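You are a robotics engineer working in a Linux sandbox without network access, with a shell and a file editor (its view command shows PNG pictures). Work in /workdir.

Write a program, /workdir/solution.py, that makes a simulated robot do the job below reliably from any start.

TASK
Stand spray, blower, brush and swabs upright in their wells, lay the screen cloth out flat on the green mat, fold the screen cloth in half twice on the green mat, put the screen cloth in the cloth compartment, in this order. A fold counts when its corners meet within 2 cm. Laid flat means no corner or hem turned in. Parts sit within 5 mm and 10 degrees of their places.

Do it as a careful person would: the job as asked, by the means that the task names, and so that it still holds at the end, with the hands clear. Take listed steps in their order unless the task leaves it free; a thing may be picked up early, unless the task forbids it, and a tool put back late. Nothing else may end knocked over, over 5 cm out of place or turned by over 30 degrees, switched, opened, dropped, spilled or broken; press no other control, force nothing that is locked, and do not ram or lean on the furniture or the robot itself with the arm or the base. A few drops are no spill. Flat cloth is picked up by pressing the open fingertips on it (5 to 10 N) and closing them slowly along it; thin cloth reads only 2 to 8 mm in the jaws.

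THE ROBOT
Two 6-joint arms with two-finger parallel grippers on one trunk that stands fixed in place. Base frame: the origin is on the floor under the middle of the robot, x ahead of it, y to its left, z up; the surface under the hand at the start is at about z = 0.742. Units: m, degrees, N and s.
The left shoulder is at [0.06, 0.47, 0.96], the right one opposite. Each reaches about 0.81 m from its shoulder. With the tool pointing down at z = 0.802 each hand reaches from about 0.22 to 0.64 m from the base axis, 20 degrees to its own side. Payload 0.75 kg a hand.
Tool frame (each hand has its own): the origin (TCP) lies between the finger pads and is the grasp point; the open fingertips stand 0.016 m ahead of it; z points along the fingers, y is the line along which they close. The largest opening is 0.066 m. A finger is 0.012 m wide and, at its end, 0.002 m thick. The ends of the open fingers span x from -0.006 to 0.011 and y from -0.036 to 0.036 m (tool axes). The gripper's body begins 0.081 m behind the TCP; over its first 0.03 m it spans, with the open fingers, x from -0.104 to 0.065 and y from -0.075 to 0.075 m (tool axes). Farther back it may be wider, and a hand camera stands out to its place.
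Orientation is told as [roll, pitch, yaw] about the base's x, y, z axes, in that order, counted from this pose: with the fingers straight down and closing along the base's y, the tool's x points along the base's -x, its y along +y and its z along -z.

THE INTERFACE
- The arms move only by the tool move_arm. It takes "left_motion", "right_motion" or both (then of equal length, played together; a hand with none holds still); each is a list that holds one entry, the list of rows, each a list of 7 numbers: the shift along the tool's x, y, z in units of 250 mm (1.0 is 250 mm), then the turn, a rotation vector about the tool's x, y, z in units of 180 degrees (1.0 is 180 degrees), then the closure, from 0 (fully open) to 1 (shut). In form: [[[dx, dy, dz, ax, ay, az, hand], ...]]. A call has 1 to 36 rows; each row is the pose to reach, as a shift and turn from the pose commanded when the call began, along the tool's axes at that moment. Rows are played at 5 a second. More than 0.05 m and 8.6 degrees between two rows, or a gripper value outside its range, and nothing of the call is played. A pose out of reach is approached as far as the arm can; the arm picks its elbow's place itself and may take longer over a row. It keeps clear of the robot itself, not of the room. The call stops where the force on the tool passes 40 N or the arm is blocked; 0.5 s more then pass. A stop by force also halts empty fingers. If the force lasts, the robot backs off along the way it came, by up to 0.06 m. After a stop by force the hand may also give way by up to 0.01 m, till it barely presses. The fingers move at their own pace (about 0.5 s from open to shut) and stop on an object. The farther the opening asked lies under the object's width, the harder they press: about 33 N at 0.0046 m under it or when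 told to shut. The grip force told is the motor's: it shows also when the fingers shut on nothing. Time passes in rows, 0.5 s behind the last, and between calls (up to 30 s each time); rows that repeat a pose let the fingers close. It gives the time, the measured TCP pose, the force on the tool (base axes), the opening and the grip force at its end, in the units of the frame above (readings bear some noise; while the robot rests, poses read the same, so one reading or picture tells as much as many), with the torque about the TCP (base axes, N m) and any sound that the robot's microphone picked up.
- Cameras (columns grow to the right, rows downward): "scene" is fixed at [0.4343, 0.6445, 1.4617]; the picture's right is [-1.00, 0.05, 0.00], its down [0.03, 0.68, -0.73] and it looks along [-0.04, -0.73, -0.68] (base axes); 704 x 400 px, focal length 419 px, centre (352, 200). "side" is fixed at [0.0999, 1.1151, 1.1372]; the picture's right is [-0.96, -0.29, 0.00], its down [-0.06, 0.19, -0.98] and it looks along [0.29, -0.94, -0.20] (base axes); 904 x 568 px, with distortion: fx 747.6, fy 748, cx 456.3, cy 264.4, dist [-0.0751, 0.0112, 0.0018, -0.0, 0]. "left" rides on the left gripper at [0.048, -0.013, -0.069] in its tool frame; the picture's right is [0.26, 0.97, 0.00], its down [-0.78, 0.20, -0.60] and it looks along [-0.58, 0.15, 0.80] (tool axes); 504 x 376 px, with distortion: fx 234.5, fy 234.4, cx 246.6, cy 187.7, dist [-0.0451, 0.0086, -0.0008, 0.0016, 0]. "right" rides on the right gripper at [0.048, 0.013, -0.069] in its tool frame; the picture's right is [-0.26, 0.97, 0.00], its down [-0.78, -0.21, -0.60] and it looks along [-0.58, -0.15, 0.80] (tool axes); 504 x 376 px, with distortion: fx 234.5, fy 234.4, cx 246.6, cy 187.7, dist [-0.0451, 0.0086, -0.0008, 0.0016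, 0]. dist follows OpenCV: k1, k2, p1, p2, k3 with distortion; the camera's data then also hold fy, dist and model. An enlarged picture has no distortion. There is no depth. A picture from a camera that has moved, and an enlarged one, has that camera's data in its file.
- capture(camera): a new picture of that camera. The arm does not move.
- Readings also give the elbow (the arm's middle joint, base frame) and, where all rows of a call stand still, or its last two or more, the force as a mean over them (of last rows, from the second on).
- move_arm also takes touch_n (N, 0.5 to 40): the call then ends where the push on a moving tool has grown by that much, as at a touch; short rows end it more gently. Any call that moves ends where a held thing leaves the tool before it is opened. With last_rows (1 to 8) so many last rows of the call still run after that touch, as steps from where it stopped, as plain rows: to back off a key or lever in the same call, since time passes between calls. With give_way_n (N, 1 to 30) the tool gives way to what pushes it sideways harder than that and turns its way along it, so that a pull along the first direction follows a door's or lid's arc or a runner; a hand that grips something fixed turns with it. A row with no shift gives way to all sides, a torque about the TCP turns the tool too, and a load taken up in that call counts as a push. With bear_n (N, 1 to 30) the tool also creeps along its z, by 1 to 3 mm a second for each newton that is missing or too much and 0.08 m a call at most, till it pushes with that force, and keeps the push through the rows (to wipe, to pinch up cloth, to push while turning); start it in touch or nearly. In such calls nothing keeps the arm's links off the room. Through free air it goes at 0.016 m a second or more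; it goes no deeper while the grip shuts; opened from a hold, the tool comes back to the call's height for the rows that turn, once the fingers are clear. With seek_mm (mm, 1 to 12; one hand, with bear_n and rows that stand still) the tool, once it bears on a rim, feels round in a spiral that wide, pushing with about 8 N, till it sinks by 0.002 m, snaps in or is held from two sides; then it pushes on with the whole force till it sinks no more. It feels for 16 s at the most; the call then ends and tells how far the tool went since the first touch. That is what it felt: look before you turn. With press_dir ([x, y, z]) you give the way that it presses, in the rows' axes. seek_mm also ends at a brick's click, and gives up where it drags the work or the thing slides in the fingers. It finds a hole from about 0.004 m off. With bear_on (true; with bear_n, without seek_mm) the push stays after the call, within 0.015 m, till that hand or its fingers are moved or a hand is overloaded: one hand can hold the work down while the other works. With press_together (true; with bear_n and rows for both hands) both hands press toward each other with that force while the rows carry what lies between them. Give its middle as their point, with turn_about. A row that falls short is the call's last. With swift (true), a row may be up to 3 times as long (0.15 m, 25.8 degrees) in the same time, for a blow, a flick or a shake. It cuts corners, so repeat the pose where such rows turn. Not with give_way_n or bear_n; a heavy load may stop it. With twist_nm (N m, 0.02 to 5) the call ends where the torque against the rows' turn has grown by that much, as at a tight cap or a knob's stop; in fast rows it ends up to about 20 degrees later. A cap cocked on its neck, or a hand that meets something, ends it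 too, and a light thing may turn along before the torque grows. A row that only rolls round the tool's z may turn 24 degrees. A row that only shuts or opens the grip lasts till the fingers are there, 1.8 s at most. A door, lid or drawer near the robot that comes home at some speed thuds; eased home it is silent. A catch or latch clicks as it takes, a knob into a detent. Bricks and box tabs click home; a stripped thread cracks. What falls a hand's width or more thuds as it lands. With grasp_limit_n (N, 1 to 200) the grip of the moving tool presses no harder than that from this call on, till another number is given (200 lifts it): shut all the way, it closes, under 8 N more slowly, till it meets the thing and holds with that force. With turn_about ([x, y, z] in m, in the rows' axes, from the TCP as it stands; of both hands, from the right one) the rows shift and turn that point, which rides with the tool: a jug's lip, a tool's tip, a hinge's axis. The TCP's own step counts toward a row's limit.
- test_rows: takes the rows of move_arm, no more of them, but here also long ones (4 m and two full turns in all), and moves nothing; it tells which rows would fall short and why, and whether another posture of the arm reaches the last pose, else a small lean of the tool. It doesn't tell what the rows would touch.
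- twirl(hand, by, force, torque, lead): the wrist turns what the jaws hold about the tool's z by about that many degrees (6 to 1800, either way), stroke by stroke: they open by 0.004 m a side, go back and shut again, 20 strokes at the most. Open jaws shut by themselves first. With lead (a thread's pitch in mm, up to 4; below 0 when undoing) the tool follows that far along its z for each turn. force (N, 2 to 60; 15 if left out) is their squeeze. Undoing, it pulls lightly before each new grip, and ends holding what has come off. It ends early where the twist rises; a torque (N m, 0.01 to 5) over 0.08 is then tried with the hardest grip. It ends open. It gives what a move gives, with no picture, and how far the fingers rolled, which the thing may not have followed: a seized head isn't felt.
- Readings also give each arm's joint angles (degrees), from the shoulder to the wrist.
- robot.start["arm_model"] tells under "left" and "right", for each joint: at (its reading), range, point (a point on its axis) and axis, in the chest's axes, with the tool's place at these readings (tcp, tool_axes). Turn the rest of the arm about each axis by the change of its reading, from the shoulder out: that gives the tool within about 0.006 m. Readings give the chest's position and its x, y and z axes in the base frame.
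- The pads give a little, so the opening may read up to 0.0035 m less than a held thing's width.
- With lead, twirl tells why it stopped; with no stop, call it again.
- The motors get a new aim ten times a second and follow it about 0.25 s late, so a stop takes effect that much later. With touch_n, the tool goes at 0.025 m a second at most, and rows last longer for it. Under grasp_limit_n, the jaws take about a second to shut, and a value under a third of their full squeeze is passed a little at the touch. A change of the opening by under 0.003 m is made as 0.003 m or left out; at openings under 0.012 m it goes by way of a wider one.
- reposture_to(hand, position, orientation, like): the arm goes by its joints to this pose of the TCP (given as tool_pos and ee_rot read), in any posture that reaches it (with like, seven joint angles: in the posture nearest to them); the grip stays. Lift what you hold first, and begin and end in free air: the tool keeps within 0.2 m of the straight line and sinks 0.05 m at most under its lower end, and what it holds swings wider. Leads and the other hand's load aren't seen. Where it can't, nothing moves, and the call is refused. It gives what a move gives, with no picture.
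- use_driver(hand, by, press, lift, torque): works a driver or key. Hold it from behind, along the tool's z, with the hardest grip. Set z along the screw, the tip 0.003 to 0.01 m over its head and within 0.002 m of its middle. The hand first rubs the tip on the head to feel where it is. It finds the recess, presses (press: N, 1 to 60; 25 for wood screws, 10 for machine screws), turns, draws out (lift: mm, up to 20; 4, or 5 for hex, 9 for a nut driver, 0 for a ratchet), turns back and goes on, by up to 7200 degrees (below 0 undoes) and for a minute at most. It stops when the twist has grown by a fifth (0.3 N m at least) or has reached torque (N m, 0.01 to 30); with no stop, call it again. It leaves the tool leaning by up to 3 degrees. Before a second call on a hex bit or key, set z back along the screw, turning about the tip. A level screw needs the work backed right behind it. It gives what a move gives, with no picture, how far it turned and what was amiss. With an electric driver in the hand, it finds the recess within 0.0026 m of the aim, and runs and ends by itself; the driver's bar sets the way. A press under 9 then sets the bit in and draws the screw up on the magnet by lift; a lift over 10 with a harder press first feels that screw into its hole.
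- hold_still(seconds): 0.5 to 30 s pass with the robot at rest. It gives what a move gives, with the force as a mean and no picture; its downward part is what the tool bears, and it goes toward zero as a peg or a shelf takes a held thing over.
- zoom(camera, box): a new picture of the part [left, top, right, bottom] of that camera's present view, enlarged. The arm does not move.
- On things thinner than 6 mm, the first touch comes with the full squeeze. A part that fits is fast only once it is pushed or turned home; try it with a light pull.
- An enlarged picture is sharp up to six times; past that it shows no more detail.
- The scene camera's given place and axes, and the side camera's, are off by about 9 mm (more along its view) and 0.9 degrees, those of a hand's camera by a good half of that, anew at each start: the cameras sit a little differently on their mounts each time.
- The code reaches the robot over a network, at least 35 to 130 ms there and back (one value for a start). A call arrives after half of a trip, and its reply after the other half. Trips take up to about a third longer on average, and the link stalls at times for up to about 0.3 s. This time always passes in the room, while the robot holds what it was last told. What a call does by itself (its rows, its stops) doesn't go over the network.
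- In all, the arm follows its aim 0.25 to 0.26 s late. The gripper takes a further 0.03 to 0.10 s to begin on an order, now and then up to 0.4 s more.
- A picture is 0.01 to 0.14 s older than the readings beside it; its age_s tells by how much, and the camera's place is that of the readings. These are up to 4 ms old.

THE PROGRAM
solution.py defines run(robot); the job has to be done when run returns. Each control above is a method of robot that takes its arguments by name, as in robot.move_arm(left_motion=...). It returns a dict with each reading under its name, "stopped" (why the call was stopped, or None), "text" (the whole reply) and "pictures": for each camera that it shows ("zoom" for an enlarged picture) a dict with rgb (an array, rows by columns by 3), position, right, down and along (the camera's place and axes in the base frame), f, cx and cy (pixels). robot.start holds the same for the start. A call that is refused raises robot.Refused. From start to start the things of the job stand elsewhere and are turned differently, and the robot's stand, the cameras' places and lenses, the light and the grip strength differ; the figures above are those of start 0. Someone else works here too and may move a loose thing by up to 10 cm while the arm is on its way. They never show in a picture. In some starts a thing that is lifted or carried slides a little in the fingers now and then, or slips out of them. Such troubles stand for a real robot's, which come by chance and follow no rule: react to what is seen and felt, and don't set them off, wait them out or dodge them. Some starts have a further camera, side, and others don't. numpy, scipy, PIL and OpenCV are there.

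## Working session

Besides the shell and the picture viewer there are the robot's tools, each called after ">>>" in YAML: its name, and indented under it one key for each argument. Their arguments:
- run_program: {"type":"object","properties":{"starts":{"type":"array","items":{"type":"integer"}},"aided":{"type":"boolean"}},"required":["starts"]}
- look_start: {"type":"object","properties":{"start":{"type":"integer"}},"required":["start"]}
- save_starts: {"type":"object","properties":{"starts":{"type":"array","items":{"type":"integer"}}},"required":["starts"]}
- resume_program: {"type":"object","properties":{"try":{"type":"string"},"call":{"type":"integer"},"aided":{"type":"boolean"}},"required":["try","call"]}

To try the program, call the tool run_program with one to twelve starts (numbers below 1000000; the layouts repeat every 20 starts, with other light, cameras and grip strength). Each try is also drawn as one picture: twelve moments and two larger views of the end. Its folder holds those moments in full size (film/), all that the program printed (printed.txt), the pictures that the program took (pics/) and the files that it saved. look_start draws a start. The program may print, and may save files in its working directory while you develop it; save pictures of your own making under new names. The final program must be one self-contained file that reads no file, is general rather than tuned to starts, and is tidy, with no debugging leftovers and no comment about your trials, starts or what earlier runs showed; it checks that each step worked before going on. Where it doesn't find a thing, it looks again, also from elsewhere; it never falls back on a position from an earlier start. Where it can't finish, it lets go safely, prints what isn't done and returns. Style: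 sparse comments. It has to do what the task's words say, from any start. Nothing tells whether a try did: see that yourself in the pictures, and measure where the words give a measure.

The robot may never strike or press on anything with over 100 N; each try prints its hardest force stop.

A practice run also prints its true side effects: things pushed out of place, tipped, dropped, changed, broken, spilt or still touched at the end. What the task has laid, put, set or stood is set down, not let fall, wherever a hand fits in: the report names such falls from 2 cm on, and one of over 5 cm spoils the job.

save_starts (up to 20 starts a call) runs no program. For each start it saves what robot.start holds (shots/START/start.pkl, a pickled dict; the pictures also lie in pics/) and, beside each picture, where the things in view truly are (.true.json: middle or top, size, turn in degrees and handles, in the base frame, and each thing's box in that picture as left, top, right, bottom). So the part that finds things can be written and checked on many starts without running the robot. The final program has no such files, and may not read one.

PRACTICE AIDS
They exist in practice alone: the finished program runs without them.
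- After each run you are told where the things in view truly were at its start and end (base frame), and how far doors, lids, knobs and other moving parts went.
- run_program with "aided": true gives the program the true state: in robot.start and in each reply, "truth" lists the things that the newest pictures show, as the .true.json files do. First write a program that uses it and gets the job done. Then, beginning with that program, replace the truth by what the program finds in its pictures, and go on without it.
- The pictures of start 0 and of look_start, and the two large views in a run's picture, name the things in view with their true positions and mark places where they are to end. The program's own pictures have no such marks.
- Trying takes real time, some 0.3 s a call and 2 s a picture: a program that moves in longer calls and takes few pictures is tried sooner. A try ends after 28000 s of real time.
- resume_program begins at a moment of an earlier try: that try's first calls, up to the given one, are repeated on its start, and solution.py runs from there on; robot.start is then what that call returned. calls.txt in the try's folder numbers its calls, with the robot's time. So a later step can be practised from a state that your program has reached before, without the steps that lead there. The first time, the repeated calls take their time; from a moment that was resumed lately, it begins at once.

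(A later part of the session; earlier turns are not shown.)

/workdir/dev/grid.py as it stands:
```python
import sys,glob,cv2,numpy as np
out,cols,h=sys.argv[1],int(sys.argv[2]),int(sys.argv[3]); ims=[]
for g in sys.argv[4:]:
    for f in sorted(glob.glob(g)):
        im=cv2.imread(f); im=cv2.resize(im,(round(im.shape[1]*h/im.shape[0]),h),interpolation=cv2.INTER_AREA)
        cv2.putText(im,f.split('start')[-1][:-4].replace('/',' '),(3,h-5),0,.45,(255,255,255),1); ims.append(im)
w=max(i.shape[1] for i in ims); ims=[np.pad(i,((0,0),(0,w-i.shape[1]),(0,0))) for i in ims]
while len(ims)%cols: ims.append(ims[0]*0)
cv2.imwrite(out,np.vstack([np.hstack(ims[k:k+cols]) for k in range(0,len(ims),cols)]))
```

```bash
cd /workdir; sed -n 40,95p src/b_arms.py; cat src/h_spread.py src/e_sheet.py
```

```text
        self.aim_known = False
        self.goal = self.pose
        self.closure = float(np.clip(1 - self.gap / JAW, 0, 1))

    def forward(self, joints):
        turn, shift, pivots, hinges = np.eye(3), np.zeros(3), [], []
        for pivot, hinge, angle in zip(self.pivots, self.hinges, joints - self.zero):
            pivots.append(turn @ pivot + shift)
            hinges.append(turn @ hinge)
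            step = rotation(hinge * angle)
            shift = shift + turn @ (pivot - step @ pivot)
            turn = turn @ step
        return turn @ self.home[0] + shift, turn @ self.home[1], np.array(pivots), np.array(hinges)

    def inverse(self, position, axes, joints):
        stretch = position - self.hand_length * axes[:, 2] - self.shoulder
        position = position - unit(stretch) * max(0.0, norm(stretch) - self.span + 0.001)
        for _ in range(25):
            p, r, pivots, hinges = self.forward(joints)
            miss = np.r_[position - p, turn_between(r, axes)]
            if norm(miss) < 2e-5:
                break
            jacobian = np.vstack([np.cross(hinges, p - pivots).T, hinges.T])
            step = np.linalg.solve(jacobian.T @ jacobian + 1e-5 * np.eye(6), jacobian.T @ miss)
            joints = joints + step * min(1.0, 0.3 / norm(step))
            joints[2] = max(joints[2], self.straight_elbow + 0.05)
        return joints

    def torques(self, joints):
        tcp, axes, pivots, hinges = self.forward(joints)
        centres = np.array([pivots[0], *((pivots[1:5] + pivots[2:6]) / 2), tcp - axes @ [0.01, 0, 0.095]])
        weights = -9.81 * np.outer([0, 0.8, 0.35, 0.4, 0.12, 0.55], UP)
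        return np.array([np.cross(centres[j:] - pivots[j], weights[j:]).sum(0) @ hinges[j] for j in range(6)])

    def servo_aim(self, joints, way):
        """The joint aim that brings the arm to these joints when it moves this way (-1 to 1 for each)."""
        load = self.torques(joints)
        return joints - DROOP[0] - DROOP[1] * load + way * (FRICTION[0] + FRICTION[1] * abs(load))

    def true_pose(self, joints, errors=None, torques=None):
        errors = self.errors if errors is None else errors
        torques = self.torques(joints) if torques is None else torques
        position, axes = self.forward(joints + errors[:6] + errors[6:12] * torques)[:2]
        return position + errors[12:15], axes

    def joints_for(self, pose, seed):
        """The joint readings at which the tool truly has this pose."""
        joints = self.inverse(pose[0] - self.errors[12:15], pose[1], seed + self.errors[:6]) - self.errors[:6]
        return joints - self.errors[6:12] * self.torques(joints)

    def camera(self, tool, errors=None):
        errors = self.errors if errors is None else errors
        return (tool[0] + tool[1] @ (self.mount[0] + errors[15:18]),
                tool[1] @ rotation(errors[18:21]) @ self.mount[1])

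    def joints_of(self, view):
# ---------------------------------------------------------------- spreading the cloth

# The fingertips' x from the mat's middle and their height as the cloth hangs and as it is laid.
HANG = (-0.1, 0.315)
LAY = [(-0.22, 0.295), (-0.16, 0.263), (0.08, 0.048), (0.118, 0.01)]


class Spreader:
    """Works the cloth out of its heap until it lies flat on the mat."""

    def __init__(self, fingers, mat):
        self.fingers, self.rig, self.mat = fingers, fingers.rig, mat
        self.around, self.trail = mat.point([-0.1, 0.22]), None

    def look(self):
        sheet = see_cloth(self.rig, self.around, [side for side in HANDS if side not in self.fingers.holding()])
        self.around = sheet.centre
        note("look", self.rig, sheet)
        return sheet

    def draw_out(self, sheet, corner):
        """Hangs the cloth up by a corner, or else by its middle, and draws it out. Gives the hand that holds it."""
        if corner:
            hems, inward, swings = corner.hems(), corner.inward, (0, 20, -20)
        else:
            depth = cv2.distanceTransform(sheet.mask.astype(np.uint8), cv2.DIST_L2, 3)
            middle = sheet.grid.xy[np.unravel_index(depth.argmax(), depth.shape)]
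            hems, inward, swings = [(0, middle, way) for way in towards(np.arange(0, 180, 30)).T], None, (0,)
        spot, choices = hems[0][1], []
        for side, sign in SIGN.items():
            turn = 0 if inward is None else wrap(-90 * sign - bearing(inward))
            top, end = np.array([0.35, -0.1 * sign]), np.array([0.35, 0.27 * sign])
            keys = [(at(spot, 0.9), 0), (at((spot + top) / 2, 1.1), turn / 2), (at(top, 1.15), turn),
                    (at(end - [0, 0.03 * sign], 0.775), turn), (at(end, 0.758), turn)]
            grip = self.fingers.choose(side, hems, keys, swings)
            if grip:
                choices.append((side, grip, keys))
        if not choices:
            return None
        side, grip, keys = min(choices, key=lambda choice: choice[1].cost)
        self.rig.park(other_than(side))
        self.fingers.pinch(sheet if corner else None, {side: grip}, height=0.002 if corner else 0.012)
        self.around, self.trail = keys[-1][0][:2] - [0, 0.22 * SIGN[side]], None
        yaw = self.rig.arms[side].yaw(grip.pose)
        self.fingers.carry(0.19, **{side: [self.fingers.pose(side, key, yaw + turn) for key, turn in keys]})
        self.trail = np.array([0, -SIGN[side]])
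        return side

    def lay_points(self, side, span, steps):
        """Fingertip places, from steps of (x from the mat's middle, height), with the hands this far apart."""
        return [at(self.mat.point([x, -0.11 + span * (side == "left")]), MAT_Z + height) for x, height in steps]

    def plan_lay(self, hems, held=None):
        """The cost, the grips and the turn that bring two places on the cloth side by side; or None."""
        line = hems["left"][0][1] - hems["right"][0][1]
        turn, grips = wrap(self.mat.yaw + 90 - bearing(line)), {}
        if line[1] < -0.05:
            return None
        for side in HANDS:
            if side != held:
                keys = [(point, turn) for point in self.lay_points(side, norm(line), [HANG] + LAY)]
                grips[side] = self.fingers.choose(side, hems[side], keys)
                if grips[side] is None:
                    return None
        return abs(turn) / 60 + sum(grip.cost for grip in grips.values()), grips, turn

    def yaw_for(self, side, yaw, points):
        """The yaw nearest to this one that the hand can have at all these points."""
        for change in sorted(range(-180, 180, 15), key=abs):
            if all(self.rig.arms[side].reach(point, yaw + change, ahead=TIP) for point in points):
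                return yaw + change
        raise Lost

    def hang_and_lay(self, turn, hang, steps):
        """Hangs what both hands hold up between them, pulls it taut and carries it through these steps."""
        fingers, arms = self.fingers, self.rig.arms
        self.around, self.trail = self.mat.point([-0.03, 0.03]), None
        span = norm(fingers.tip("left") - fingers.tip("right"))
        yaws = {side: self.yaw_for(side, arm.yaw(arm.goal) + turn, self.lay_points(side, span, [hang] + steps))
                for side, arm in arms.items()}

        def routes(steps):
            return {side: [fingers.pose(side, point, yaws[side]) for point in self.lay_points(side, span, steps)]
                    for side in HANDS}

        fingers.carry(0.17, **{side: [arms[side].above(arms[side].goal, 0.06)] + route for side, route in routes([hang]).items()})
        for _ in range(2):
            self.rig.press("right", 2, rows=15, way=-at(self.mat.axes[1], 0))
            span, before = norm(fingers.tip("left") - fingers.tip("right")) - 0.002, span
            if span < before + 0.035:
                break
        log("span", span, [arm.gap for arm in arms.values()])
        note("hung", self.rig)
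        fingers.carry(0.17, **routes(steps[:1]))
        fingers.carry(0.14, **routes(steps[1:]))
        self.trail = unit(self.mat.axes[0] * (steps[0][0] - steps[-1][0]))

    def lag(self, sheet, point):
        """How far a point lies from the end that hung lowest. That end is a true corner, and not a fold."""
        return np.inf if self.trail is None else (sheet.outline @ self.trail).max() - point @ self.trail

    def lay_by_best(self, sheet, pairs, held=None, finish=True):
        """Lays the cloth by the best of these pairs of holds, given as (cost, left one, right one)."""
        def plans():
            for cost, left, right in sorted(pairs, key=lambda pair: pair[0])[:60]:
                line = left.point - right.point
                plan = self.plan_lay({"left": left.hems(-line), "right": right.hems(line)}, held)
                if plan:
                    log("  plan", round(cost + plan[0], 2), round(cost, 2), [(type(h).__name__, h.point, round(float(h.flaw), 2)) for h in (left, right)], "turn", round(plan[2]))
                    yield cost + plan[0], *plan[1:]

        plan = min(itertools.islice(plans(), 6), key=lambda plan: plan[0], default=None)
        if plan is None:
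            return False
        _, grips, turn = plan
        self.fingers.pinch(sheet, grips)
        self.hang_and_lay(turn, HANG, LAY)
        if finish:
            arms = self.rig.arms
            ways = {side: towards(bearing(grip.way) + arms[side].yaw(arms[side].goal) - arms[side].yaw(grip.pose))
                    for side, grip in grips.items()}
            ways = {side: way for side, way in ways.items() if way[0] > 0.7}
            if ways and WIPE[1]:
                self.fingers.release(*[side for side in HANDS if side not in ways])
                self.fingers.smooth(ways)
        return True

    def lay_by_hem(self, sheet, held=None):
        """Lays the cloth by two holds that look like the ends of one hem, if there are such."""
        holds, spread, pairs = sheet.holds(), sheet.area / CLOTH ** 2, []
        holds += [v for v in sheet.vertices if v.flaw >= CLEAN and self.lag(sheet, v.tip) < 0.02 and 50 < v.angle < 130]
        ends = {side: [Hold(self.fingers.tip(side)[:2])] if side == held else holds for side in HANDS}
        for left, right in itertools.product(*ends.values()):
            span = norm(left.point - right.point)
            if not (0.19 if held else 0.21) < span < CLOTH + 0.012:
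                continue
            trailing = any(self.lag(sheet, hold.point) < 0.05 and (held or isinstance(hold, Vertex)) for hold in (left, right))
            if spread > 0.76 or trailing and (held or spread > 0.53):
                sag = sheet.gap_to(np.linspace(left.point, right.point, 12)[2:-2]).max()
                if sag < 0.03:
                    pairs.append((2 * (left.flaw + right.flaw) + sag / 0.012 + abs(CLOTH - 0.012 - span) / 0.04 - trailing, left, right))
        return self.lay_by_best(sheet, pairs, held)

    def widen(self, held):
        """With a corner in hand, lays the cloth by a hem near the opposite corner, then by the next corner."""
        sheet, anchor = self.look(), Hold(self.fingers.tip(held)[:2])
        reach = norm(sheet.outline - anchor.point)
        log("widen", held, reach.max())
        if reach.max() < 1.17 * CLOTH:
            return
        pairs = []
        for hold in sheet.holds(0.02):
            aside = norm(hold.point - sheet.outline[reach.argmax()])
            if abs(aside - 0.085) < 0.035:
                cost = abs(aside - 0.08) / 0.02 + 2 * hold.flaw - norm(hold.point - anchor.point) / 0.03
                pairs.append((cost, *(anchor, hold)[::SIGN[held]]))
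        if self.lay_by_best(sheet, pairs, held, finish=False):
            self.fingers.release(other_than(held))
            self.lay_by_hem(self.look(), held)

    def step(self, sheet):
        """One move that brings the cloth nearer to lying flat. After misses it tries other holds."""
        misses = self.fingers.misses
        if misses < 2 and self.lay_by_hem(sheet):
            return
        if self.trail is None:
            corners = [(v.flaw - 4 * norm(v.point - sheet.centre), v) for v in sheet.vertices if v.flaw < CLEAN]
        else:
            corners = [(v.flaw + self.lag(sheet, v.tip) / 0.025, v) for v in sheet.vertices if self.lag(sheet, v.tip) < 0.06]
        corners = [v for _, v in sorted(corners, key=lambda corner: corner[0])][max(0, misses - 1):]
        log("draw", self.trail, misses, [(v.point, round(v.flaw, 2)) for v in corners])
        held = next(filter(None, (self.draw_out(sheet, corner) for corner in corners + [None])), None)
        if held:
            self.widen(held)
# ---------------------------------------------------------------- seeing the cloth

CLOTH = 0.294
CLOTH_Z = MAT_Z + 0.001
# How far outside the hem its outline is seen.
HALO = 0.0025
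CLEAN = 1.0


def yellowness(view):
    """Above 0.5 on the cloth, in its shadows and its sheen too."""
    _, red, blue = view.colours(0.6)
    hue, logs = (red > -0.05) & (red < 0.6), view.logs(0.6)
    chroma, sure = np.exp(logs[0]) - np.exp(logs[2]), hue & (red - blue > 1.0)
    level = np.median(chroma[sure]) if sure.sum() > 50 else np.inf
    return hue * np.maximum((red - blue) / 2.0, 1.2 * chroma / level).clip(0, 1)


class Hold:
    """A place on the cloth's outline, with the way into the cloth."""

    def __init__(self, point, inward=None, flaw=0.0):
        self.point, self.inward, self.flaw = point, inward, flaw

    def hems(self, toward=None):
        return [(0.0, self.point, self.inward)]


class Vertex:
    """A convex bend of the cloth's outline, with the two edges that leave it."""

    def __init__(self, outline, index):
        self.tip = outline[index]
        self.edges, anchors, runs = [], [], []
        for way in (-1, 1):
            points = outline[(index + way * np.arange(4, len(outline) // 2)) % len(outline)]
            middle = points[:16].mean(0)
            along = np.linalg.svd(points[:16] - middle)[2][0]
            along *= np.sign(along @ (middle - self.tip))
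            reach = (points - self.tip) @ along
            astray = abs((points - middle) @ left_of(along)) > 0.004 + 0.1 * reach
            self.edges.append(along)
            anchors.append(middle)
            runs.append(reach[np.argmax(np.r_[astray[1:], True])])
        self.run = min(runs)
        self.inward = unit(sum(self.edges))
        self.angle = np.degrees(np.arccos(np.clip(self.edges[0] @ self.edges[1], -1, 1)))
        normals = left_of(np.array(self.edges))
        self.normals = normals * np.sign(normals @ self.inward)[:, None]
        self.point = self.tip
        if 50 < self.angle < 130:
            self.point = np.linalg.solve(self.normals, (self.normals * anchors).sum(1))
        self.blunt = norm(self.point - self.tip)
        self.flaw = abs(self.angle - 90) / 25 + self.blunt / 0.025 + max(0.0, 1 - self.run / 0.09)

    def hems(self, toward=None):
        """Places beside it to pinch, as (cost, point on the hem, way into the cloth)."""
        return [(0.0 if toward is None else 2 * (1 - edge @ unit(toward)), self.point + 0.012 * edge, normal)
                for edge, normal in zip(self.edges, self.normals)]


class Sheet:
    """The cloth's outline on the table."""

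    def __init__(self, grid, mask, z):
        cells = max(cv2.findContours(mask.astype(np.uint8), cv2.RETR_EXTERNAL, cv2.CHAIN_APPROX_NONE)[0], key=len)
        rough = gaussian_filter(grid.points(cells[:, 0]), (1.2, 0), mode="wrap")
        rough = np.vstack([rough, rough[:1]])
        length = np.r_[0, np.cumsum(norm(np.diff(rough, axis=0)))]
        outline = np.stack([np.interp(np.arange(0, length[-1], 0.002), length, c) for c in rough.T], -1)
        area = (left_of(outline) * np.roll(outline, -1, 0)).sum() / 2
        self.grid, self.mask, self.z = grid, mask, z
        self.outline, self.area = outline[::1 if area > 0 else -1], abs(area)
        self.centre = grid.xy[mask].mean(0)
        self.box = Rectangle.around(self.outline)
        before = self.outline - np.roll(self.outline, 10, 0)
        after = np.roll(before, -10, 0)
        bend = np.degrees(np.arctan2((left_of(before) * after).sum(1), (before * after).sum(1)))
        self.bend, self.normals = bend, left_of(unit(np.roll(self.outline, -4, 0) - np.roll(self.outline, 4, 0)))
        peaks = (bend > 28) & (bend == np.max([np.roll(bend, k) for k in range(-10, 11)], 0))
        self.vertices = [Vertex(self.outline, k) for k in np.flatnonzero(peaks)]

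    def nearest(self, point):
        return min(self.vertices, key=lambda v: norm(v.point - point))

    def holds(self, clear=0.035):
        """The clean corners, and places on smooth stretches of the outline."""
        tips = np.array([v.tip for v in self.vertices] + [[9, 9]])
        smooth = ((abs(self.bend) < 20) & self.covers(self.outline + 0.032 * self.normals)
                  & (norm(self.outline[:, None] - tips).min(1) > clear))
        return [v for v in self.vertices if v.flaw < CLEAN] + [
            Hold(self.outline[k], self.normals[k], CLEAN + abs(self.bend[k]) / 40) for k in np.flatnonzero(smooth)[::5]]

    def covers(self, points):
        return sample(np.float32(self.mask), self.grid.cells(points), 0) > 0.5

    def shift_in(self, view, spot, reach):
        """How far the outline near a spot lies from where it was, by a closer view."""
        near = (norm(self.outline - spot) < 0.07) & view.shows(np.c_[self.outline, np.full(len(self.outline), self.z)])
        tries = np.mgrid[-reach:reach + 1e-4:0.001, -reach:reach + 1e-4:0.001].reshape(2, -1).T
        yellow = cv2.GaussianBlur(np.float32(yellowness(view) > 0.5), (0, 0), 1.5)
        inner, outer = (self.outline[near] + tries[:, None] + step * self.normals[near] for step in (0.0025, -0.0025))
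        inner, outer = (sample(yellow, view.project(np.dstack([xy, np.full(xy.shape[:2], self.z)])), 0) for xy in (inner, outer))
        rating = (inner - outer).sum(1) / (near.sum() + 3) - 0.12 * norm(tries) / reach
        log("shift", tries[rating.argmax()], round(rating.max(), 2), near.sum())
        if rating.max() < 0.22:
            raise Lost
        return tries[rating.argmax()]

    def gap_to(self, points):
        return norm(np.asarray(points)[..., None, :] - self.outline).min(-1)

    def corners(self):
        """Where straight lines through its sides meet, as [near, far][right, left]; or None."""
        local, half, lines = self.box.local(self.outline), self.box.size / 2, []
        for axis, sign in itertools.product((0, 1), (-1, 1)):
            side = local[(sign * local[:, axis] > half[axis] - 0.03) & (abs(local[:, 1 - axis]) < half[1 - axis] - 0.032)]
            if len(side) < 20:
                return None
            slope, offset = np.polyfit(side[:, 1 - axis], side[:, axis], 1)
            lines.append(np.r_[np.roll([1, -slope], axis), offset])
        return self.box.point([[np.linalg.solve([a[:2], b[:2]], [a[2], b[2]]) for b in lines[2:]] for a in lines[:2]])

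    def misfit(self, depth, width):
        """How far it is from a full rectangle of this size along x and y: by its sides' lengths, and by their bends."""
        corners = self.corners()
        if corners is None:
            return np.inf, np.inf
        ring = corners.reshape(4, 2)[[0, 2, 3, 1]]
        lengths = norm(np.roll(ring, -1, 0) - ring) - 2 * HALO - (depth, width, depth, width)
        rim = np.linspace(ring, np.roll(ring, -1, 0), 100).reshape(-1, 2)
        gaps = norm(rim[:, None] - self.outline)
        return abs(lengths).max(), max(gaps.min(0).max(), gaps.min(1).max())


def sheet_in(views, z):
    """The cloth where all hand cameras that see a place show it, or None. The scene camera fills in the rest."""
    grid = Raster((0.12, -0.75), (0.85, 0.55), 0.0015)
    points = np.dstack([grid.xy, np.full(grid.shape, z)])[::3, ::3]
    yellow = np.array([grid.warp(view, yellowness(view), z) > 0.5 for view in views])
    shown = np.array([cv2.resize(view.shows(points).astype(np.uint8), grid.shape[::-1]) > 0 for view in views[:-1]])
    mask = np.where(shown.any(0), (yellow[:-1] | ~shown).all(0), yellow.any(0))
    parts = blobs(morph(mask, cv2.MORPH_CLOSE, 5), 1000)
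    return Sheet(grid, parts[0], z) if parts else None


def see_cloth(rig, around, sides=HANDS, distance=0.48, z=CLOTH_Z):
    """Looks at the cloth with these hands, and again from elsewhere if it is not where it was thought."""
    for elsewhere in ((0.38, 0.15), (0.45, -0.15), (0.42, -0.4), (0.55, 0.2), (0.42, 0.0)):
        rig.lift(*sides, height=0.9)
        rig.move(speed=0.22, closures=dict.fromkeys(sides, 0.0),
                 **{side: rig.vantage(side, at(around, z), distance) for side in sides})
        region = at(around, z) + 0.25 * np.array(list(itertools.product((-1, 1), (-1, 1), (0,))))
        views = [rig.look(side) for side in sides] + [rig.look_at("scene", region, 1.0)]
        sheet = sheet_in(views, z)
        if sheet and norm(sheet.centre - around) < 0.13:
            sheet.views = views
            return sheet
        around = sheet.centre if sheet else np.array(elsewhere)
    raise GiveUp("the cloth was not found")
```

```bash
cd /workdir; cat dev/x27.py dev/xlib.py dev/devtools.py dev/x18.py dev/cl.py; ls runs/051*; cat runs/051*/printed.txt | tail -40
```

```text
def shot(rig, name, c, r=.11, h=.16):
    save(name + '.png', rig.look_at('scene', at(c, .742) + np.array(list(itertools.product((-r, r), (-r, r), (0, h)))), 1.0).rgb)
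    if 'side' in rig.robot.start['pictures']:
        v = View(rig.robot.start['pictures']['side']); p = v.project(at(c, .742 + h / 2)); save(name + 's.png', rig.robot.zoom(camera='side', box=[int(a) for a in np.r_[p - [113, 71], p + [113, 71]]])['pictures']['zoom']['rgb'])
    log(name, (true_corners(rig) * 1000).round().tolist(), quality(rig.robot.truth['screen cloth']), [a.gap for a in rig.arms.values()])
def sweep(F, side, way, opening):
    arm = F.arms[side]; position, axes = arm.aim
    plan = [(arm.inverse(position + at(way, 0) * opening / 2 * part, axes, arm.wanted), arm.closure + (1 - arm.closure) * part) for part in np.arange(1, 7) / 6]
    if F.rig.send({side: plan}, bear_n=PINCH_FORCE, press_dir=(-UP @ axes).tolist()): F.rig.press(side, PINCH_FORCE, 0.0, rows=2)
    arm.aim = (at(arm.aim[0], arm.forward(arm.joints)[0][2]), arm.aim[1]); arm.goal, arm.wanted, arm.aim_known = arm.pose, arm.joints, False
def P_(tip, axes): return (np.asarray(tip) - TIP * axes[:, 2], axes)
def run(robot):
  try:
    rig, th = adopt(robot, '/workdir/runs/039_start32/items.ckpt', 355); mat = th['mat']; P = packer_of(rig, th)
    D = folder_of(rig, mat, P, (.39, -.1)); F = D.fingers; arms = rig.arms
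    strip = D.look(); a, b = strip.corners()[0]; along = unit(b - a); way = -left_of(along); m = (a + b) / 2; op, q = .034, .08
    base = {s: facing(-90 * SIGN[s], 24) for s in HANDS}
    poses = {s: P_(at(m + SIGN[s] * q * along + way * (op / 2 - .006), CLOTH_Z + .002), yawed(bearing(way)) @ base[s]) for s in HANDS}
    log('can', [arms[s].can(poses[s]) for s in HANDS])
    rig.move(speed=.22, closures=dict.fromkeys(HANDS, 1 - op / JAW), **{s: backed(poses[s], .12) for s in HANDS})
    rig.move(speed=.14, **{s: raised(poses[s], .022) for s in HANDS}); rig.settle(*HANDS)
    rig.move(speed=.06, relax=False, **{s: raised(poses[s], .002) for s in HANDS})
    for s in HANDS: rig.press(s, 7, bear_on=True)
    for s in HANDS: sweep(F, s, way, op)
    shot(rig, 's1', m, .12, .05); F.missed(HANDS)
    M = np.array([.47, -.05]); H = .16
    def book(theta, centre=M):
        r = {}
        for s, g in SIGN.items():
            turn = theta * 90 / 75
            r[s] = P_(at(centre + q * np.array([-np.sin(np.radians(theta)), g * np.cos(np.radians(theta))]), MAT_Z + H),
                      rotation([-g * np.radians(35) * theta / 75, 0, 0]) @ yawed(g * turn) @ base[s])
        return r
    def go(steps, speed=.1):
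        log('can', [[int(arms[s].can(p[s])) for p in steps] for s in HANDS]); F.carry(speed, **{s: [p[s] for p in steps] for s in HANDS})
    go([book(0, M - [.06, 0])]); shot(rig, 's2', M - [.06, 0], .15)
    go([book(t, M - [.06 * (1 - t / 75), 0]) for t in (15, 30, 45)]); shot(rig, 's3', M - [.06, 0], .15)
    go([book(t, M - [.06 * (1 - t / 75), 0]) for t in (60, 75)]); shot(rig, 's4', M - [.06, 0], .15)
    end = book(75); x = tip_of(end['left'])[0]; ell = .132
    def lay(y, h, phi):
        d = .041 * np.array([0, np.cos(np.radians(phi)), np.sin(np.radians(phi))]); r = np.array([x, y, MAT_Z + h])
        return dict(right=P_(r, end['right'][1]), left=P_(r + d, end['left'][1]))
    y0 = -.07
    go([lay(y0, ell + .005, 0), lay(y0 - .04, ell - .025, 15), lay(y0 - ell + .02, .04, 60), lay(y0 - ell - .01, .012, 80)]); shot(rig, 's5', [x, y0 - .07], .12, .08)
    rig.jaws({'right': .02}, rows=3); rig.move(speed=.1, right=[backed(arms['right'].goal, .05), raised(backed(arms['right'].goal, .12), .05)])
    F.carry(.06, left=P_([x, y0 - ell - .01, MAT_Z + .018], end['left'][1])); shot(rig, 's6', [x, y0 - .07], .12, .08)
    rig.jaws({'left': .02}, rows=3); rig.move(speed=.1, left=[raised(arms['left'].goal, .05), raised(backed(arms['left'].goal, .1), .08)]); shot(rig, 's7', [x, y0 - .07], .12, .04)
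  except Exception: log(traceback.format_exc())
def any_level(arm,xy,closing,z=CLOTH_Z):
    ps=[p for p in (arm.level(at(xy,z),closing+90),arm.level(at(xy,z),closing-90)) if p]
    return min(ps,key=lambda p:abs(wrap(arm.yaw(p)-arm.outward(p[0])))+2*lean_of(p)) if ps else None
def touch(rig,side,pose,opening,force):
    rig.lift(side)
    rig.move(speed=.22,closures={side:1-opening/JAW},**{side:[rig.arms[side].above(pose,.1),raised(pose,.03)]}); rig.settle(side,within=.002)
    rig.move(speed=.08,relax=False,**{side:raised(pose,.002)})
    if force: rig.press(side,force)
def slide(rig,side,shift,force,speed=.05):
    a=rig.arms[side]; n=int(np.ceil(norm(shift)/speed*5)); g=a.goal; R=a.aim[1]
    r=rig.follow({side:[(g[0]+at(shift,0)*k/n,g[1]) for k in range(1,n+1)]},relax=False,**(dict(bear_n=force,press_dir=(-R[2]).tolist()) if force else {}))
    a.aim=(at(a.aim[0],a.forward(a.joints)[0][2]),a.aim[1]) if force else a.aim; a.aim_known=False
    log('slide',r,a.pose[0],a.goal[0],rig.reply[side+'_contact_force'])
def peek(rig,name,cam,p,r=.05):
    save(name+'.png',rig.look_at(cam,np.array(p)+r*np.array(list(itertools.product((-1,1),(-1,1),(0,.6)))),1.0).rgb); log(name,true_corners(rig).tolist(),[a.gap for a in rig.arms.values()],rig.robot.time)
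def shut(rig,side,force=7,rows=6):
    for k in range(3):
        if not rig.press(side,force,0.0,rows=rows if k==0 else 2): break
    log('shut',side,rig.arms[side].gap)
def shake(rig,bases,vec,n=3):
    rig.follow({s:[(b[0]+np.array(vec)*k,b[1]) for k in (1,-1)*n+(0,0)] for s,b in bases.items()},swift=True)
def edge_spot(v,toward,inner,opening,s=.012):
    i=int(np.argmax(np.array(v.edges)@unit(toward))); n=v.normals[i]
    return v.point+n*(inner-opening/2)+v.edges[i]*s, bearing(n)
def pinch2(rig,poses,opening,force=7):
    rig.move(speed=0.22, closures=dict.fromkeys(poses, 1 - opening / JAW),
             **{side: [rig.arms[side].above(pose, 0.12), raised(pose, 0.03)] for side, pose in poses.items()})
    rig.settle(*poses, within=0.0015)
    rig.move(speed=0.08, relax=False, **{side: raised(pose, 0.002) for side, pose in poses.items()})
    for side in poses: rig.press(side, force, bear_on=True)
    for side in poses: shut(rig,side,force)
def forces(rig,tag): log(tag,[(rig.reply[s+'_contact_force'],rig.arms[s].pose[0].round(3).tolist(),rig.arms[s].gap) for s in HANDS],rig.robot.time)
def variant():
    n=int(open('/workdir/tmp/variant').read()); open('/workdir/tmp/variant','w').write(str(n+1)); log('VARIANT',n); return n
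def scoop(rig,side,way,shift,force,rows=8):
    a=rig.arms[side]; aim=a.aim; c0=a.closure
    plan=[(a.inverse(aim[0]+at(way,0)*shift*k/rows,aim[1],a.wanted),c0+(1-c0)*k/rows) for k in range(1,rows+1)]
    r=rig.send({side:plan},bear_n=force,press_dir=(-UP@aim[1]).tolist())
    if not r: a.aim=(at(a.aim[0],a.forward(a.joints)[0][2]),a.aim[1])
    a.goal,a.wanted,a.aim_known=a.pose,a.joints,False
    if r: rig.press(side,force,0.0,rows=2)
    log('scoop',r,a.gap,tip_of(a.pose))
def scoop_at(rig,side,edge,way,opening,out=.006,tilt=3,force=7,z=CLOTH_Z):
    a=rig.arms[side]; pose=any_level(a,edge+way*(opening/2-out),bearing(way),z); t=tip_of(pose)
    ax=rotation(-np.radians(tilt)*at(left_of(way),0))@pose[1]; pose=(t-TIP*ax[:,2],ax)
    touch(rig,side,pose,opening,force); scoop(rig,side,way,opening/2,force); return a.yaw(pose)
def packer_of(rig,th):
    P=Packer(rig,th['mat'])
    for it in P.items: it.packed=True
    P.set_case(th['case']); return P
def folder_of(rig,mat,P,around=None):
    P.heap=np.zeros((0,3)); D=Folder(Fingers(rig,P.obstacles(None)),mat,P)
    if around is not None: D.around=np.array(around)
    return D
def cornershots(rig,name):
    save(name+'.png',np.hstack([cv2.resize(rig.look_at('scene',c+.035*np.array(list(itertools.product((-1,1),(-1,1),(0,)))),1.0).rgb[:,152:552],(200,200),interpolation=cv2.INTER_AREA) for c in true_corners(rig)]))
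import pickle, time, os, traceback
np.set_printoptions(linewidth=200, suppress=True, precision=3)
class Spy:
    """dev wrapper: counts calls, keeps truth"""
    def __init__(s, robot, n0=0):
        s._r = robot; s.start = robot.start; s.Refused = robot.Refused; s.n = n0; s.truth = {}; s.time = 0
        s._note(robot.start)
    def _note(s, r):
        for t in r.get('truth') or []: s.truth[t['name']] = t
        s.time = r.get('time_s', s.time)
    def __getattr__(s, name):
        if name.startswith('_'): raise AttributeError(name)
        f = getattr(s._r, name)
        def g(**k):
            s.n += 1
            r = f(**k); s._note(r)
            if r.get('stopped'): log('   [%d] %s stopped: %s' % (s.n, name, r['stopped']))
            odd = [l for l in r['text'].split('\n') if not l.startswith(('left_', 'right_', 'left joints', 'right joints', 'chest', 'time', 'taken', 'stopped')) and 'times;' not in l and 'so far' not in l and 'truth' not in l]
            if odd and name != 'test_rows': log('   [%d] %s note: %s' % (s.n, name, ' | '.join(odd)[:300]))
            return r
        return g
def checkpoint(name, rig, **things):
    spy = rig.robot; rig.robot = None
    pickle.dump(dict(rig=rig.__dict__ | dict(arms={k: a.__dict__ for k, a in rig.arms.items()}), n=spy.n, start=spy.start,
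                     things={k: (type(v).__name__, v.__dict__) for k, v in things.items()}), open(name + '.ckpt', 'wb'))
    rig.robot = spy
    log('CHECKPOINT', name, 'call', spy.n, 'time', spy.time)
def restore(path, robot):
    D = pickle.load(open(path, 'rb'))
    def make(cls, d):
        o = object.__new__(cls); o.__dict__.update(d); return o
    rig = make(Rig, D['rig']); rig.arms = {k: make(Arm, a) for k, a in rig.arms.items()}
    rig.robot = Spy(robot, D['n']); rig.robot.start = D['start']
    return rig, {k: make(globals()[c], d) for k, (c, d) in D['things'].items()}
def save(name, rgb): cv2.imwrite(name, np.ascontiguousarray(rgb[..., ::-1]))

import builtins
T0=time.time()
def log(*a):
    with open('log.txt','a') as f: builtins.print(*a,file=f)
print=log
NOTE=[0]
TN=dict(spray='spray bottle',blower='air blower',brush='dust brush',swabs='swab tube')
def note_item(tag,rig,item,place=None,view=None,rating=None,case=None,well=None):
    t=rig.robot.truth.get(TN[item.name],{}); foot,axis=place or (item.foot,item.axis)
    if view is not None:
        im=cv2.resize(np.ascontiguousarray(view.rgb),None,fx=2,fy=2,interpolation=cv2.INTER_CUBIC)
        pts=foot+item.edges(foot,axis,view)[0]@upright_to(axis).T
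        if case is not None:
            loc,_=case.rims([item],False); pts=np.r_[pts,np.c_[case.point(loc[:,:2]),np.full(len(loc),case.z)]]
        for q in view.project(pts)*2+.5: cv2.circle(im,tuple(np.int32(q.clip(-1e4,1e4)*16).tolist()),12,(255,255,0),-1,cv2.LINE_AA,4)
        save(tag+'_'+item.name+'.png',im)
    log(tag,item.name,'c',rig.robot.n,'t',rig.robot.time,'w',round(time.time()-T0),'foot',(foot*1000).round(1),'axis',axis[:2].round(3),'r',None if rating is None else np.round(rating,2),
        '' if well is None else 'off well %s'%((foot-well)*1000).round(1),'true',t.get('centre'),t.get('tilt'),'gap',[a.gap for a in rig.arms.values()])
def note(name,rig,sheet=None,pts=None,**k):
    """dev: picture and truth of this moment"""
    NOTE[0]+=1; tag='n%02d_%s'%(NOTE[0],name)
    if 'item' in k: return note_item(tag,rig,**k)
    if sheet is None:
        if pts is None: pts=np.array([[x,y,z] for x in (.25,.62) for y in (-.3,.12) for z in (.74,1.05 if name=='hung' else .8)])
        save(tag+'.png',rig.look_at('scene',pts,1.0).rgb)
    t=rig.robot.truth.get('screen cloth',{})
    if sheet is not None:
        g=Raster((.2,-.57),(.7,.35),.001); c=sheet.centre
        g=Raster(c-[.22,.26],c+[.22,.26],.001)
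        pts=np.dstack([g.xy,np.full(g.shape,CLOTH_Z)])
        im=g.warp(sheet.views[-1],sheet.views[-1].rgb,CLOTH_Z)*.6
        for v in sheet.views[-2::-1]:
            m=v.shows(pts[::4,::4]); m=cv2.resize(m.astype(np.uint8),g.shape[::-1])>0; im[m]=g.warp(v,v.rgb,CLOTH_Z)[m]
        im=np.ascontiguousarray(im.clip(0,255).astype(np.uint8)); P=lambda p:tuple(int(round(a)) for a in g.cells(p))
        cv2.polylines(im,[g.cells(sheet.outline).round().astype(np.int32)],True,(255,255,255),1)
        for v in sheet.vertices:
            cv2.circle(im,P(v.point),4,(0,255,255),1); cv2.putText(im,'%.1f'%v.flaw,P(v.point+v.inward*.03),0,.5,(0,0,255),2)
        for k,q in enumerate(t.get('own_corners',[])): cv2.circle(im,P(q),3,(255,0,0),-1)
        cv2.putText(im,tag,(3,15),0,.5,(255,255,255),1)
        save(tag+'.png',im); pickle.dump(([v.__dict__ for v in sheet.views],t),open(tag+'.pkl','wb'))
    log(tag,'c',rig.robot.n,'t',rig.robot.time,'w',round(time.time()-T0),t.get('own_corners'),t.get('lies_open'),quality(t),[a.gap for a in rig.arms.values()],
        '' if sheet is None else ('area %.3f'%(sheet.area/CLOTH**2),sheet.box.size.round(3).tolist()))
def which_start():
    return int(os.getcwd().split('start')[-1].split('_')[0])
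def adopt(robot, ckpt, n0=0):
    """resume anywhere: calibration from a checkpoint, state from robot.start"""
    rig, things = restore(ckpt, robot); rig.robot.n = n0
    rig.take(robot.start)
    for a in rig.arms.values():
        a.wanted = a.joints.copy(); a.goal = a.pose; a.aim = a.forward(a.servo_aim(a.joints, 0))[:2]; a.aim_known = False
        a.closure = 1.0 if a.gap < .012 else float(np.clip(1 - a.gap / JAW, 0, 1))
    return rig, things
def closeup(rig, name, p, side, dist=.17, r=.05):
    rig.lift(side); rig.move(speed=.22, closures={side: 0.0}, **{side: rig.vantage(side, np.array(p, float), dist)})
    save(name + '.png', rig.look_at(side, np.array(p) + r * np.array(list(itertools.product((-1, 1), (-1, 1), (0,)))), 1.0).rgb)
def true_corners(rig): return np.array(rig.robot.truth['screen cloth']['own_corners'])
def quality(t):
    if 'own_corners' not in t: return ''
    c=np.array(t['own_corners']); o=t['lies_open']; r=lambda a:np.round(np.array(a)*1000).astype(int).tolist()
    if o>.85:
        best=None
        for m in (1,-1):
            q=np.array([[-1,-1],[1,-1],[1,1],[-1,1]])*.147*[1,m]; u,_,v=np.linalg.svd((c[:,:2]-c[:,:2].mean(0)).T@q); e=c[:,:2]-c[:,:2].mean(0)-q@(u@v).T
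        return 'FLAT sides %s z %s top %s'%(r(norm(c-np.roll(c,1,0))-.294),r(c[:,2]-.742),r(t['top_z']-.742))
    if .42<o<.62:
        d=sorted((norm(c[i]-c[j]),i,j) for i in range(4) for j in range(i))[:2]
        if d[1][0]<.05: return 'STRIP '+' '.join('%s=%d'%(r((c[i]-c[j])*np.sign(c[i,2]-c[j,2]+1e-6)),l*1000) for l,i,j in d)
    if o<.36 and norm(c[:,None]-c).max()<.07: return 'PACKET max %d %s top %s'%(norm(c[:,None]-c).max()*1000,r(c-at(c.mean(0),.742)),r(t['top_z']-.742))
    return ''
def run(robot):
  try:
    rig=Rig(Spy(robot)); mat,_=calibrate(rig); checkpoint('cal',rig,mat=mat)
    P=Packer(rig,mat); P.find_case()
    for it in P.items: P.pack(it)
    rig.lift(*HANDS,height=TRAVEL_Z); rig.park(); checkpoint('items',rig,mat=mat,case=P.case)
    cloth_part(rig,mat,P)
  except Exception: log(traceback.format_exc())
import sys,re
brief='-b' in sys.argv
for d in [a for a in sys.argv[1:] if a[0]!='-']:
    t=open(d+'/log.txt').read(); t=t[t.find('CHECKPOINT items') if 'CHECKPOINT items' in t else 0:]
    print('==',d); out=[]; planned=False
    for l in t.split('\n'):
        if l.startswith('shift'): l='' if brief else 's'+l.split(']')[-1].split()[0]
        l=re.sub(r'np.float64\(([^)]*)\)',r'\1',l).replace('array(','').replace("'",'')
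        if l.startswith('LOST'): l='LOST '+'>'.join(re.findall(r', in (\w+)',l))
        if 'held thing left' in l: l='LEFT-TOOL'+l.split('row')[1].split(':')[0]
        if l.startswith('  plan'):
            if planned or brief: continue
            planned=True
        else: planned=False
        m=re.match(r'(n\d+_\w+) c (\d+) t ([\d.]+) w \d+ +(\[\[.*?\]\]|None) ([\d.]+|None) (.*?) ?\[[-\d.]+, [-\d.]+\] ?(.*)',l)
        if m: l='\n%s c%s %s %s %s'%(m[1],m[2],m[5],m[6],m[7].replace('area ','a')) if 'hung' not in l else ''
        if l.startswith('pinched'): l='P'+','.join(re.findall(r'0\.\d+|0\.0',l))
        if l.startswith('span'): l='span '+l.split()[1][:5]
        if l.startswith('misfit'): l='mis'+l[l.index('['):] if float(re.findall(r'\[ ?([\d.]+|inf)',l)[0])<.04 else ''
        if brief and l.startswith('draw'): l='draw'
        if l.startswith(('  File','Traceback','case ')): continue
        l=re.sub(r'(\.\d{4})\d+',r'\1',re.sub(r' +',' ',l)).replace('Vertex','V').replace('Hold','H').replace('[ ','[').replace(' ]',']')
        if l.strip(): out.append(l[:200])
    print(' | '.join(out).replace('| \n','\n'))
calls.txt
film
film.png
log.txt
n01_look.pkl
n01_look.png
pics
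printed.txt
s1.png
s1s.png
s2.png
s2s.png
s3.png
s3s.png
s4.png
s4s.png
solution.py
```

```bash
cd /workdir; cat runs/051*/log.txt | cut -c1-330; python3 dev/grid.py tmp/g.png 4 260 runs/051*/s1.png runs/051*/s2.png runs/051*/s3.png runs/051*/s4.png runs/051*/s1s.png runs/051*/s2s.png runs/051*/s3s.png runs/051*/s4s.png
```

```text
n01_look c 361 t 620.7 w 6 [[0.461, 0.057, 0.746], [0.463, -0.237, 0.743], [0.457, -0.241, 0.743], [0.458, 0.053, 0.744]] 0.53 STRIP [3, 4, 2]=5 [-6, -4, 0]=7 [0.0659, 0.0659] ('area 0.505', [0.148, 0.3])
can [np.True_, np.True_]
s1 [[457.0, 57.0, 746.0], [463.0, -236.0, 743.0], [458.0, -241.0, 743.0], [455.0, 54.0, 744.0]] STRIP [2, 3, 2]=4 [-5, -5, 0]=7 [0.0045, 0.0021]
pinched [('left', 0.0018), ('right', 0.0019)]
can [[1], [1]]
s2 [[425.0, 85.0, 760.0], [430.0, -197.0, 770.0], [418.0, -208.0, 771.0], [426.0, 78.0, 756.0]]  [0.0018, 0.0019]
can [[1, 1, 1], [1, 1, 0]]
s3 [[356.0, 7.0, 756.0], [373.0, -152.0, 761.0], [348.0, -138.0, 761.0], [345.0, 4.0, 758.0]]  [0.0018, 0.0019]
can [[0, 1], [0, 0]]
s4 [[340.0, -41.0, 763.0], [335.0, -48.0, 768.0], [313.0, -47.0, 782.0], [336.0, -42.0, 766.0]] PACKET max 33 [[9, 4, 21], [4, -3, 26], [-18, -2, 40], [5, 3, 24]] top 168 [0.0018, 0.0019]
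can [[0, 1, 1, 0], [0, 0, 0, 0]]
   [388] move_arm stopped: stopped in row 15 (left hand): the force on the tool passed its limit at 40 N (the readings are from after the stop); the commanded pose is now the measured one
   [388] move_arm note: left hand out of reach, approached as far as the arm can: row 14 (row 14: joint 2 at its end (1 is at the shoulder); short by 0.006 m and 0.0 degrees)
Traceback (most recent call last):
  File "solution.py", line 2224, in run
    go([lay(y0, ell + .005, 0), lay(y0 - .04, ell - .025, 15), lay(y0 - ell + .02, .04, 60), lay(y0 - ell - .01, .012, 80)]); shot(rig, 's5', [x, y0 - .07], .12, .08)
    ~~^^^^^^^^^^^^^^^^^^^^^^^^^^^^^^^^^^^^^^^^^^^^^^^^^^^^^^^^^^^^^^^^^^^^^^^^^^^^^^^^^^^^^^^^^^^^^^^^^^^^^^^^^^^^^^^^^^^^^^
  File "solution.py", line 2215, in go
    log('can', [[int(arms[s].can(p[s])) for p in steps] for s in HANDS]); F.carry(speed, **{s: [p[s] for p in steps] for s in HANDS})
                                                                          ~~~~~~~^^^^^^^^^^^^^^^^^^^^^^^^^^^^^^^^^^^^^^^^^^^^^^^^^^^^
  File "solution.py", line 1699, in carry
    raise Lost
<run_path>.Lost
```

View /workdir/tmp/g.png

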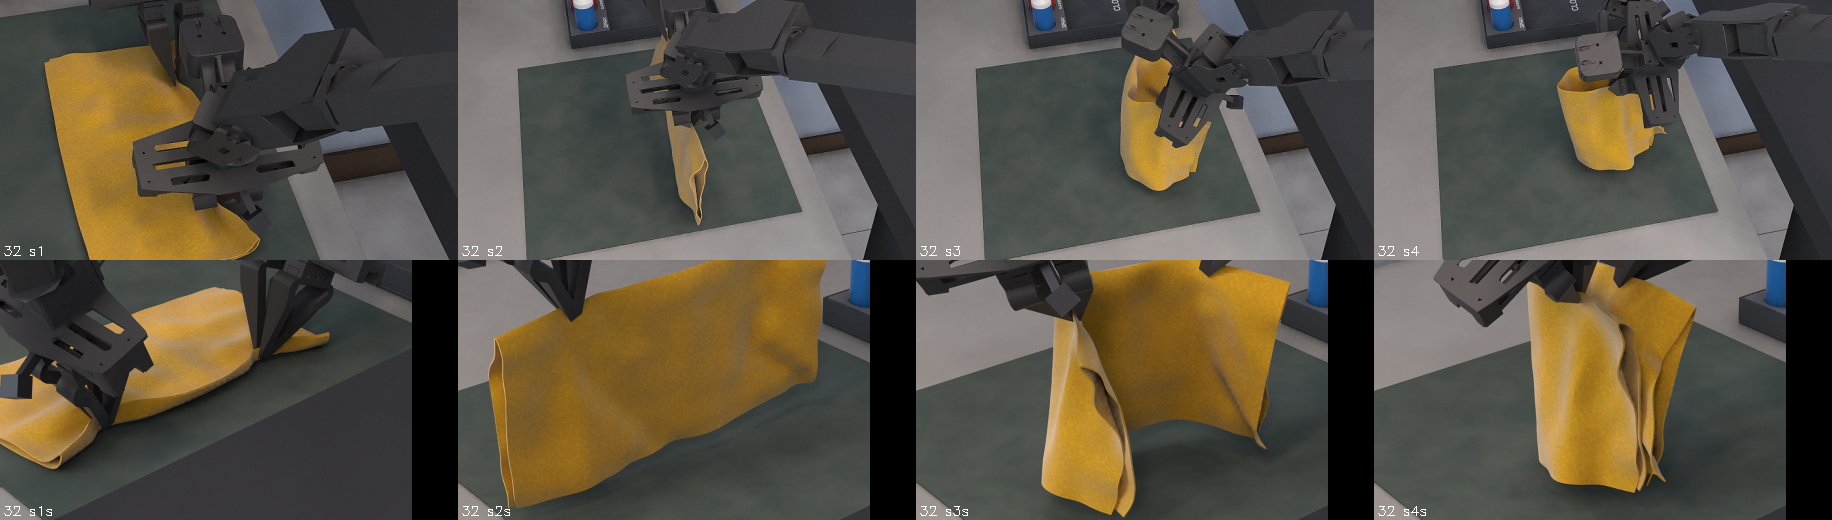

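```bash
cd /workdir; cat dev/x13.py; for d in runs/0{1,2,3}*; do if grep -q "def scoop_at\|def scoop" $d/solution.py 2>/dev/null; then tail -n 30 $d/solution.py | grep -q "scoop" && echo $d; fi; done; ls runs/045*; grep -n "second\|PACKET\|pinched\|n0.*look" runs/045*/log.txt | cut -c1-260
```

```text
def run(robot):
  try:
    rig,th=restore('/workdir/runs/019_start17/half.ckpt',robot); mat=th['mat']; L,R=rig.arms['left'],rig.arms['right']
    opening,dx,tilt=[(.05,0.0,3),(.038,.005,3),(.044,.022,3)][variant()]; out=.006; force=7
    rig.park('left')
    a=np.array([.515+dx,-.254]); b=np.array([.507+dx,.040]); way=unit(b-a)
    start=a+way*(opening/2-out)
    pose=any_level(R,start,bearing(way)); t=tip_of(pose); ax=rotation([np.radians(tilt),0,0])@pose[1]; pose=(t-TIP*ax[:,2],ax)
    touch(rig,'right',pose,opening,force); scoop(rig,'right',way,opening/2,force)
    start=tip_of(R.pose)[:2]; depth=(start-a)@way; log('depth',depth)
    yaw=R.yaw(pose); end=b-way*depth
    r=[R.reach(at(start+(end-start)*k,MAT_Z+z),yaw,ahead=TIP) for k,z in ((.1,.04),(.42,.11),(.58,.11),(.93,.045),(1,.025))]
    box=np.array([[x,y,z] for x in (.42,.62) for y in (-.27,.06) for z in (.74,.88)])
    carry(rig,speed=.1,right=r[:3]); note('mid',rig,pts=box)
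    carry(rig,speed=.1,right=r[3:]); forces(rig,'over'); note('over',rig,pts=box)
    rig.jaws({'right':.045},3); rig.lift('right')
    sheet=see_cloth(rig,mat.point([.04,.07]),['right'],distance=.35); note('quarter',rig,sheet); checkpoint('quarter',rig,mat=mat)
    rig.park('right'); note('end',rig,pts=np.array([[x,y,.75] for x in (.42,.62) for y in (-.13,.06)]))
  except Exception: log(traceback.format_exc())
runs/023_start17
runs/024_start17
runs/025_start17
runs/026_start17
runs/027_start17
runs/028_start17
runs/029_start17
runs/030_start17
runs/031_start17
runs/032_start0
runs/033_start0
runs/034_start0
runs/034_start1
runs/035_start21
runs/035_start22
runs/035_start23
runs/035_start24
runs/035_start26
runs/035_start28
runs/036_start5
runs/037_start5
runs/038_start22
runs/039_start23
runs/039_start25
runs/039_start27
runs/039_start29
runs/039_start30
runs/039_start31
runs/039_start32
runs/039_start33
runs/039_start34
c1.png
calls.txt
film
film.png
log.txt
n01_look.pkl
n01_look.png
n02_hung.png
n03_look.pkl
n03_look.png
n04_look.pkl
n04_look.png
n05_hung.png
n06_look.pkl
n06_look.png
n07_hung.png
n08_look.pkl
n08_look.png
n09_look.pkl
n09_look.png
n10_stowed.pkl
n10_stowed.png
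pics
printed.txt
solution.py
1:n01_look c 329 t 569.8 w 4 [[0.586, 0.051, 0.744], [0.592, -0.242, 0.743], [0.3, -0.254, 0.743], [0.294, 0.04, 0.743]] 1.0 FLAT sides [-2, -1, -2, 0] z [2, 1, 1, 1] top 8 [0.0658, 0.0659] ('area 1.009', [0.302, 0.303])
10:pinched [('left', 0.0019), ('right', 0.0016)]
14:n03_look c 364 t 634.7 w 87 [[0.353, 0.099, 0.741], [0.306, -0.192, 0.746], [0.597, -0.24, 0.747], [0.626, 0.04, 0.754]] 1.0 FLAT sides [-14, 1, 1, -12] z [-1, 4, 5, 12] top 12 [0.0658, 0.0659] ('area 1.013', [0.301, 0.299])
15:n04_look c 372 t 637.3 w 91 [[0.353, 0.099, 0.741], [0.306, -0.192, 0.746], [0.597, -0.24, 0.747], [0.626, 0.04, 0.754]] 1.0 FLAT sides [-14, 1, 1, -12] z [-1, 4, 5, 12] top 12 [0.0658, 0.0659] ('area 1.013', [0.299, 0.302])
25:pinched [('left', 0.0006), ('right', 0.0011)]
29:n06_look c 404 t 703.9 w 186 [[0.603, 0.067, 0.743], [0.61, -0.216, 0.751], [0.324, -0.245, 0.743], [0.308, 0.049, 0.743]] 1.0 FLAT sides [2, -11, -6, 0] z [1, 9, 1, 1] top 9 [0.0656, 0.0659] ('area 1.013', [0.3, 0.301])
33:pinched [('right', 0.0022), ('left', 0.0022)]
36:n08_look c 433 t 747.3 w 260 [[0.464, 0.055, 0.754], [0.457, -0.233, 0.753], [0.458, -0.243, 0.743], [0.444, 0.044, 0.75]] 0.53 STRIP [-1, 10, 10]=14 [20, 11, 4]=23 [0.0659, 0.0659] ('area 0.508', [0.15, 0.3])
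39:pinched [('right', 0.0035)]
40:second [ 0.386 -0.24 ] [ 0.386 -0.203] [0.388 0.058] 0.0035
41:n09_look c 452 t 777.1 w 293 [[0.464, 0.045, 0.751], [0.45, 0.034, 0.77], [0.454, -0.013, 0.759], [0.444, 0.035, 0.748]] 0.26 PACKET max 59 [[11, 20, 9], [-3, 9, 28], [1, -38, 17], [-9, 10, 6]] top 37 [0.0659, 0.0659] ('area 0.239', [0.155, 0.142])
46:pinched [('right', 0.003)]
48:n10_stowed c 473 t 811.2 w 345 [[0.365, -0.363, 0.755], [0.355, -0.363, 0.757], [0.374, -0.377, 0.76], [0.346, -0.373, 0.751]] 0.23 PACKET max 29 [[5, 6, 13], [-5, 6, 15], [14, -8, 18], [-14, -4, 9]] top 46 [0.0659, 0.0659] ('area 0.214', [0.138, 0.157])
```

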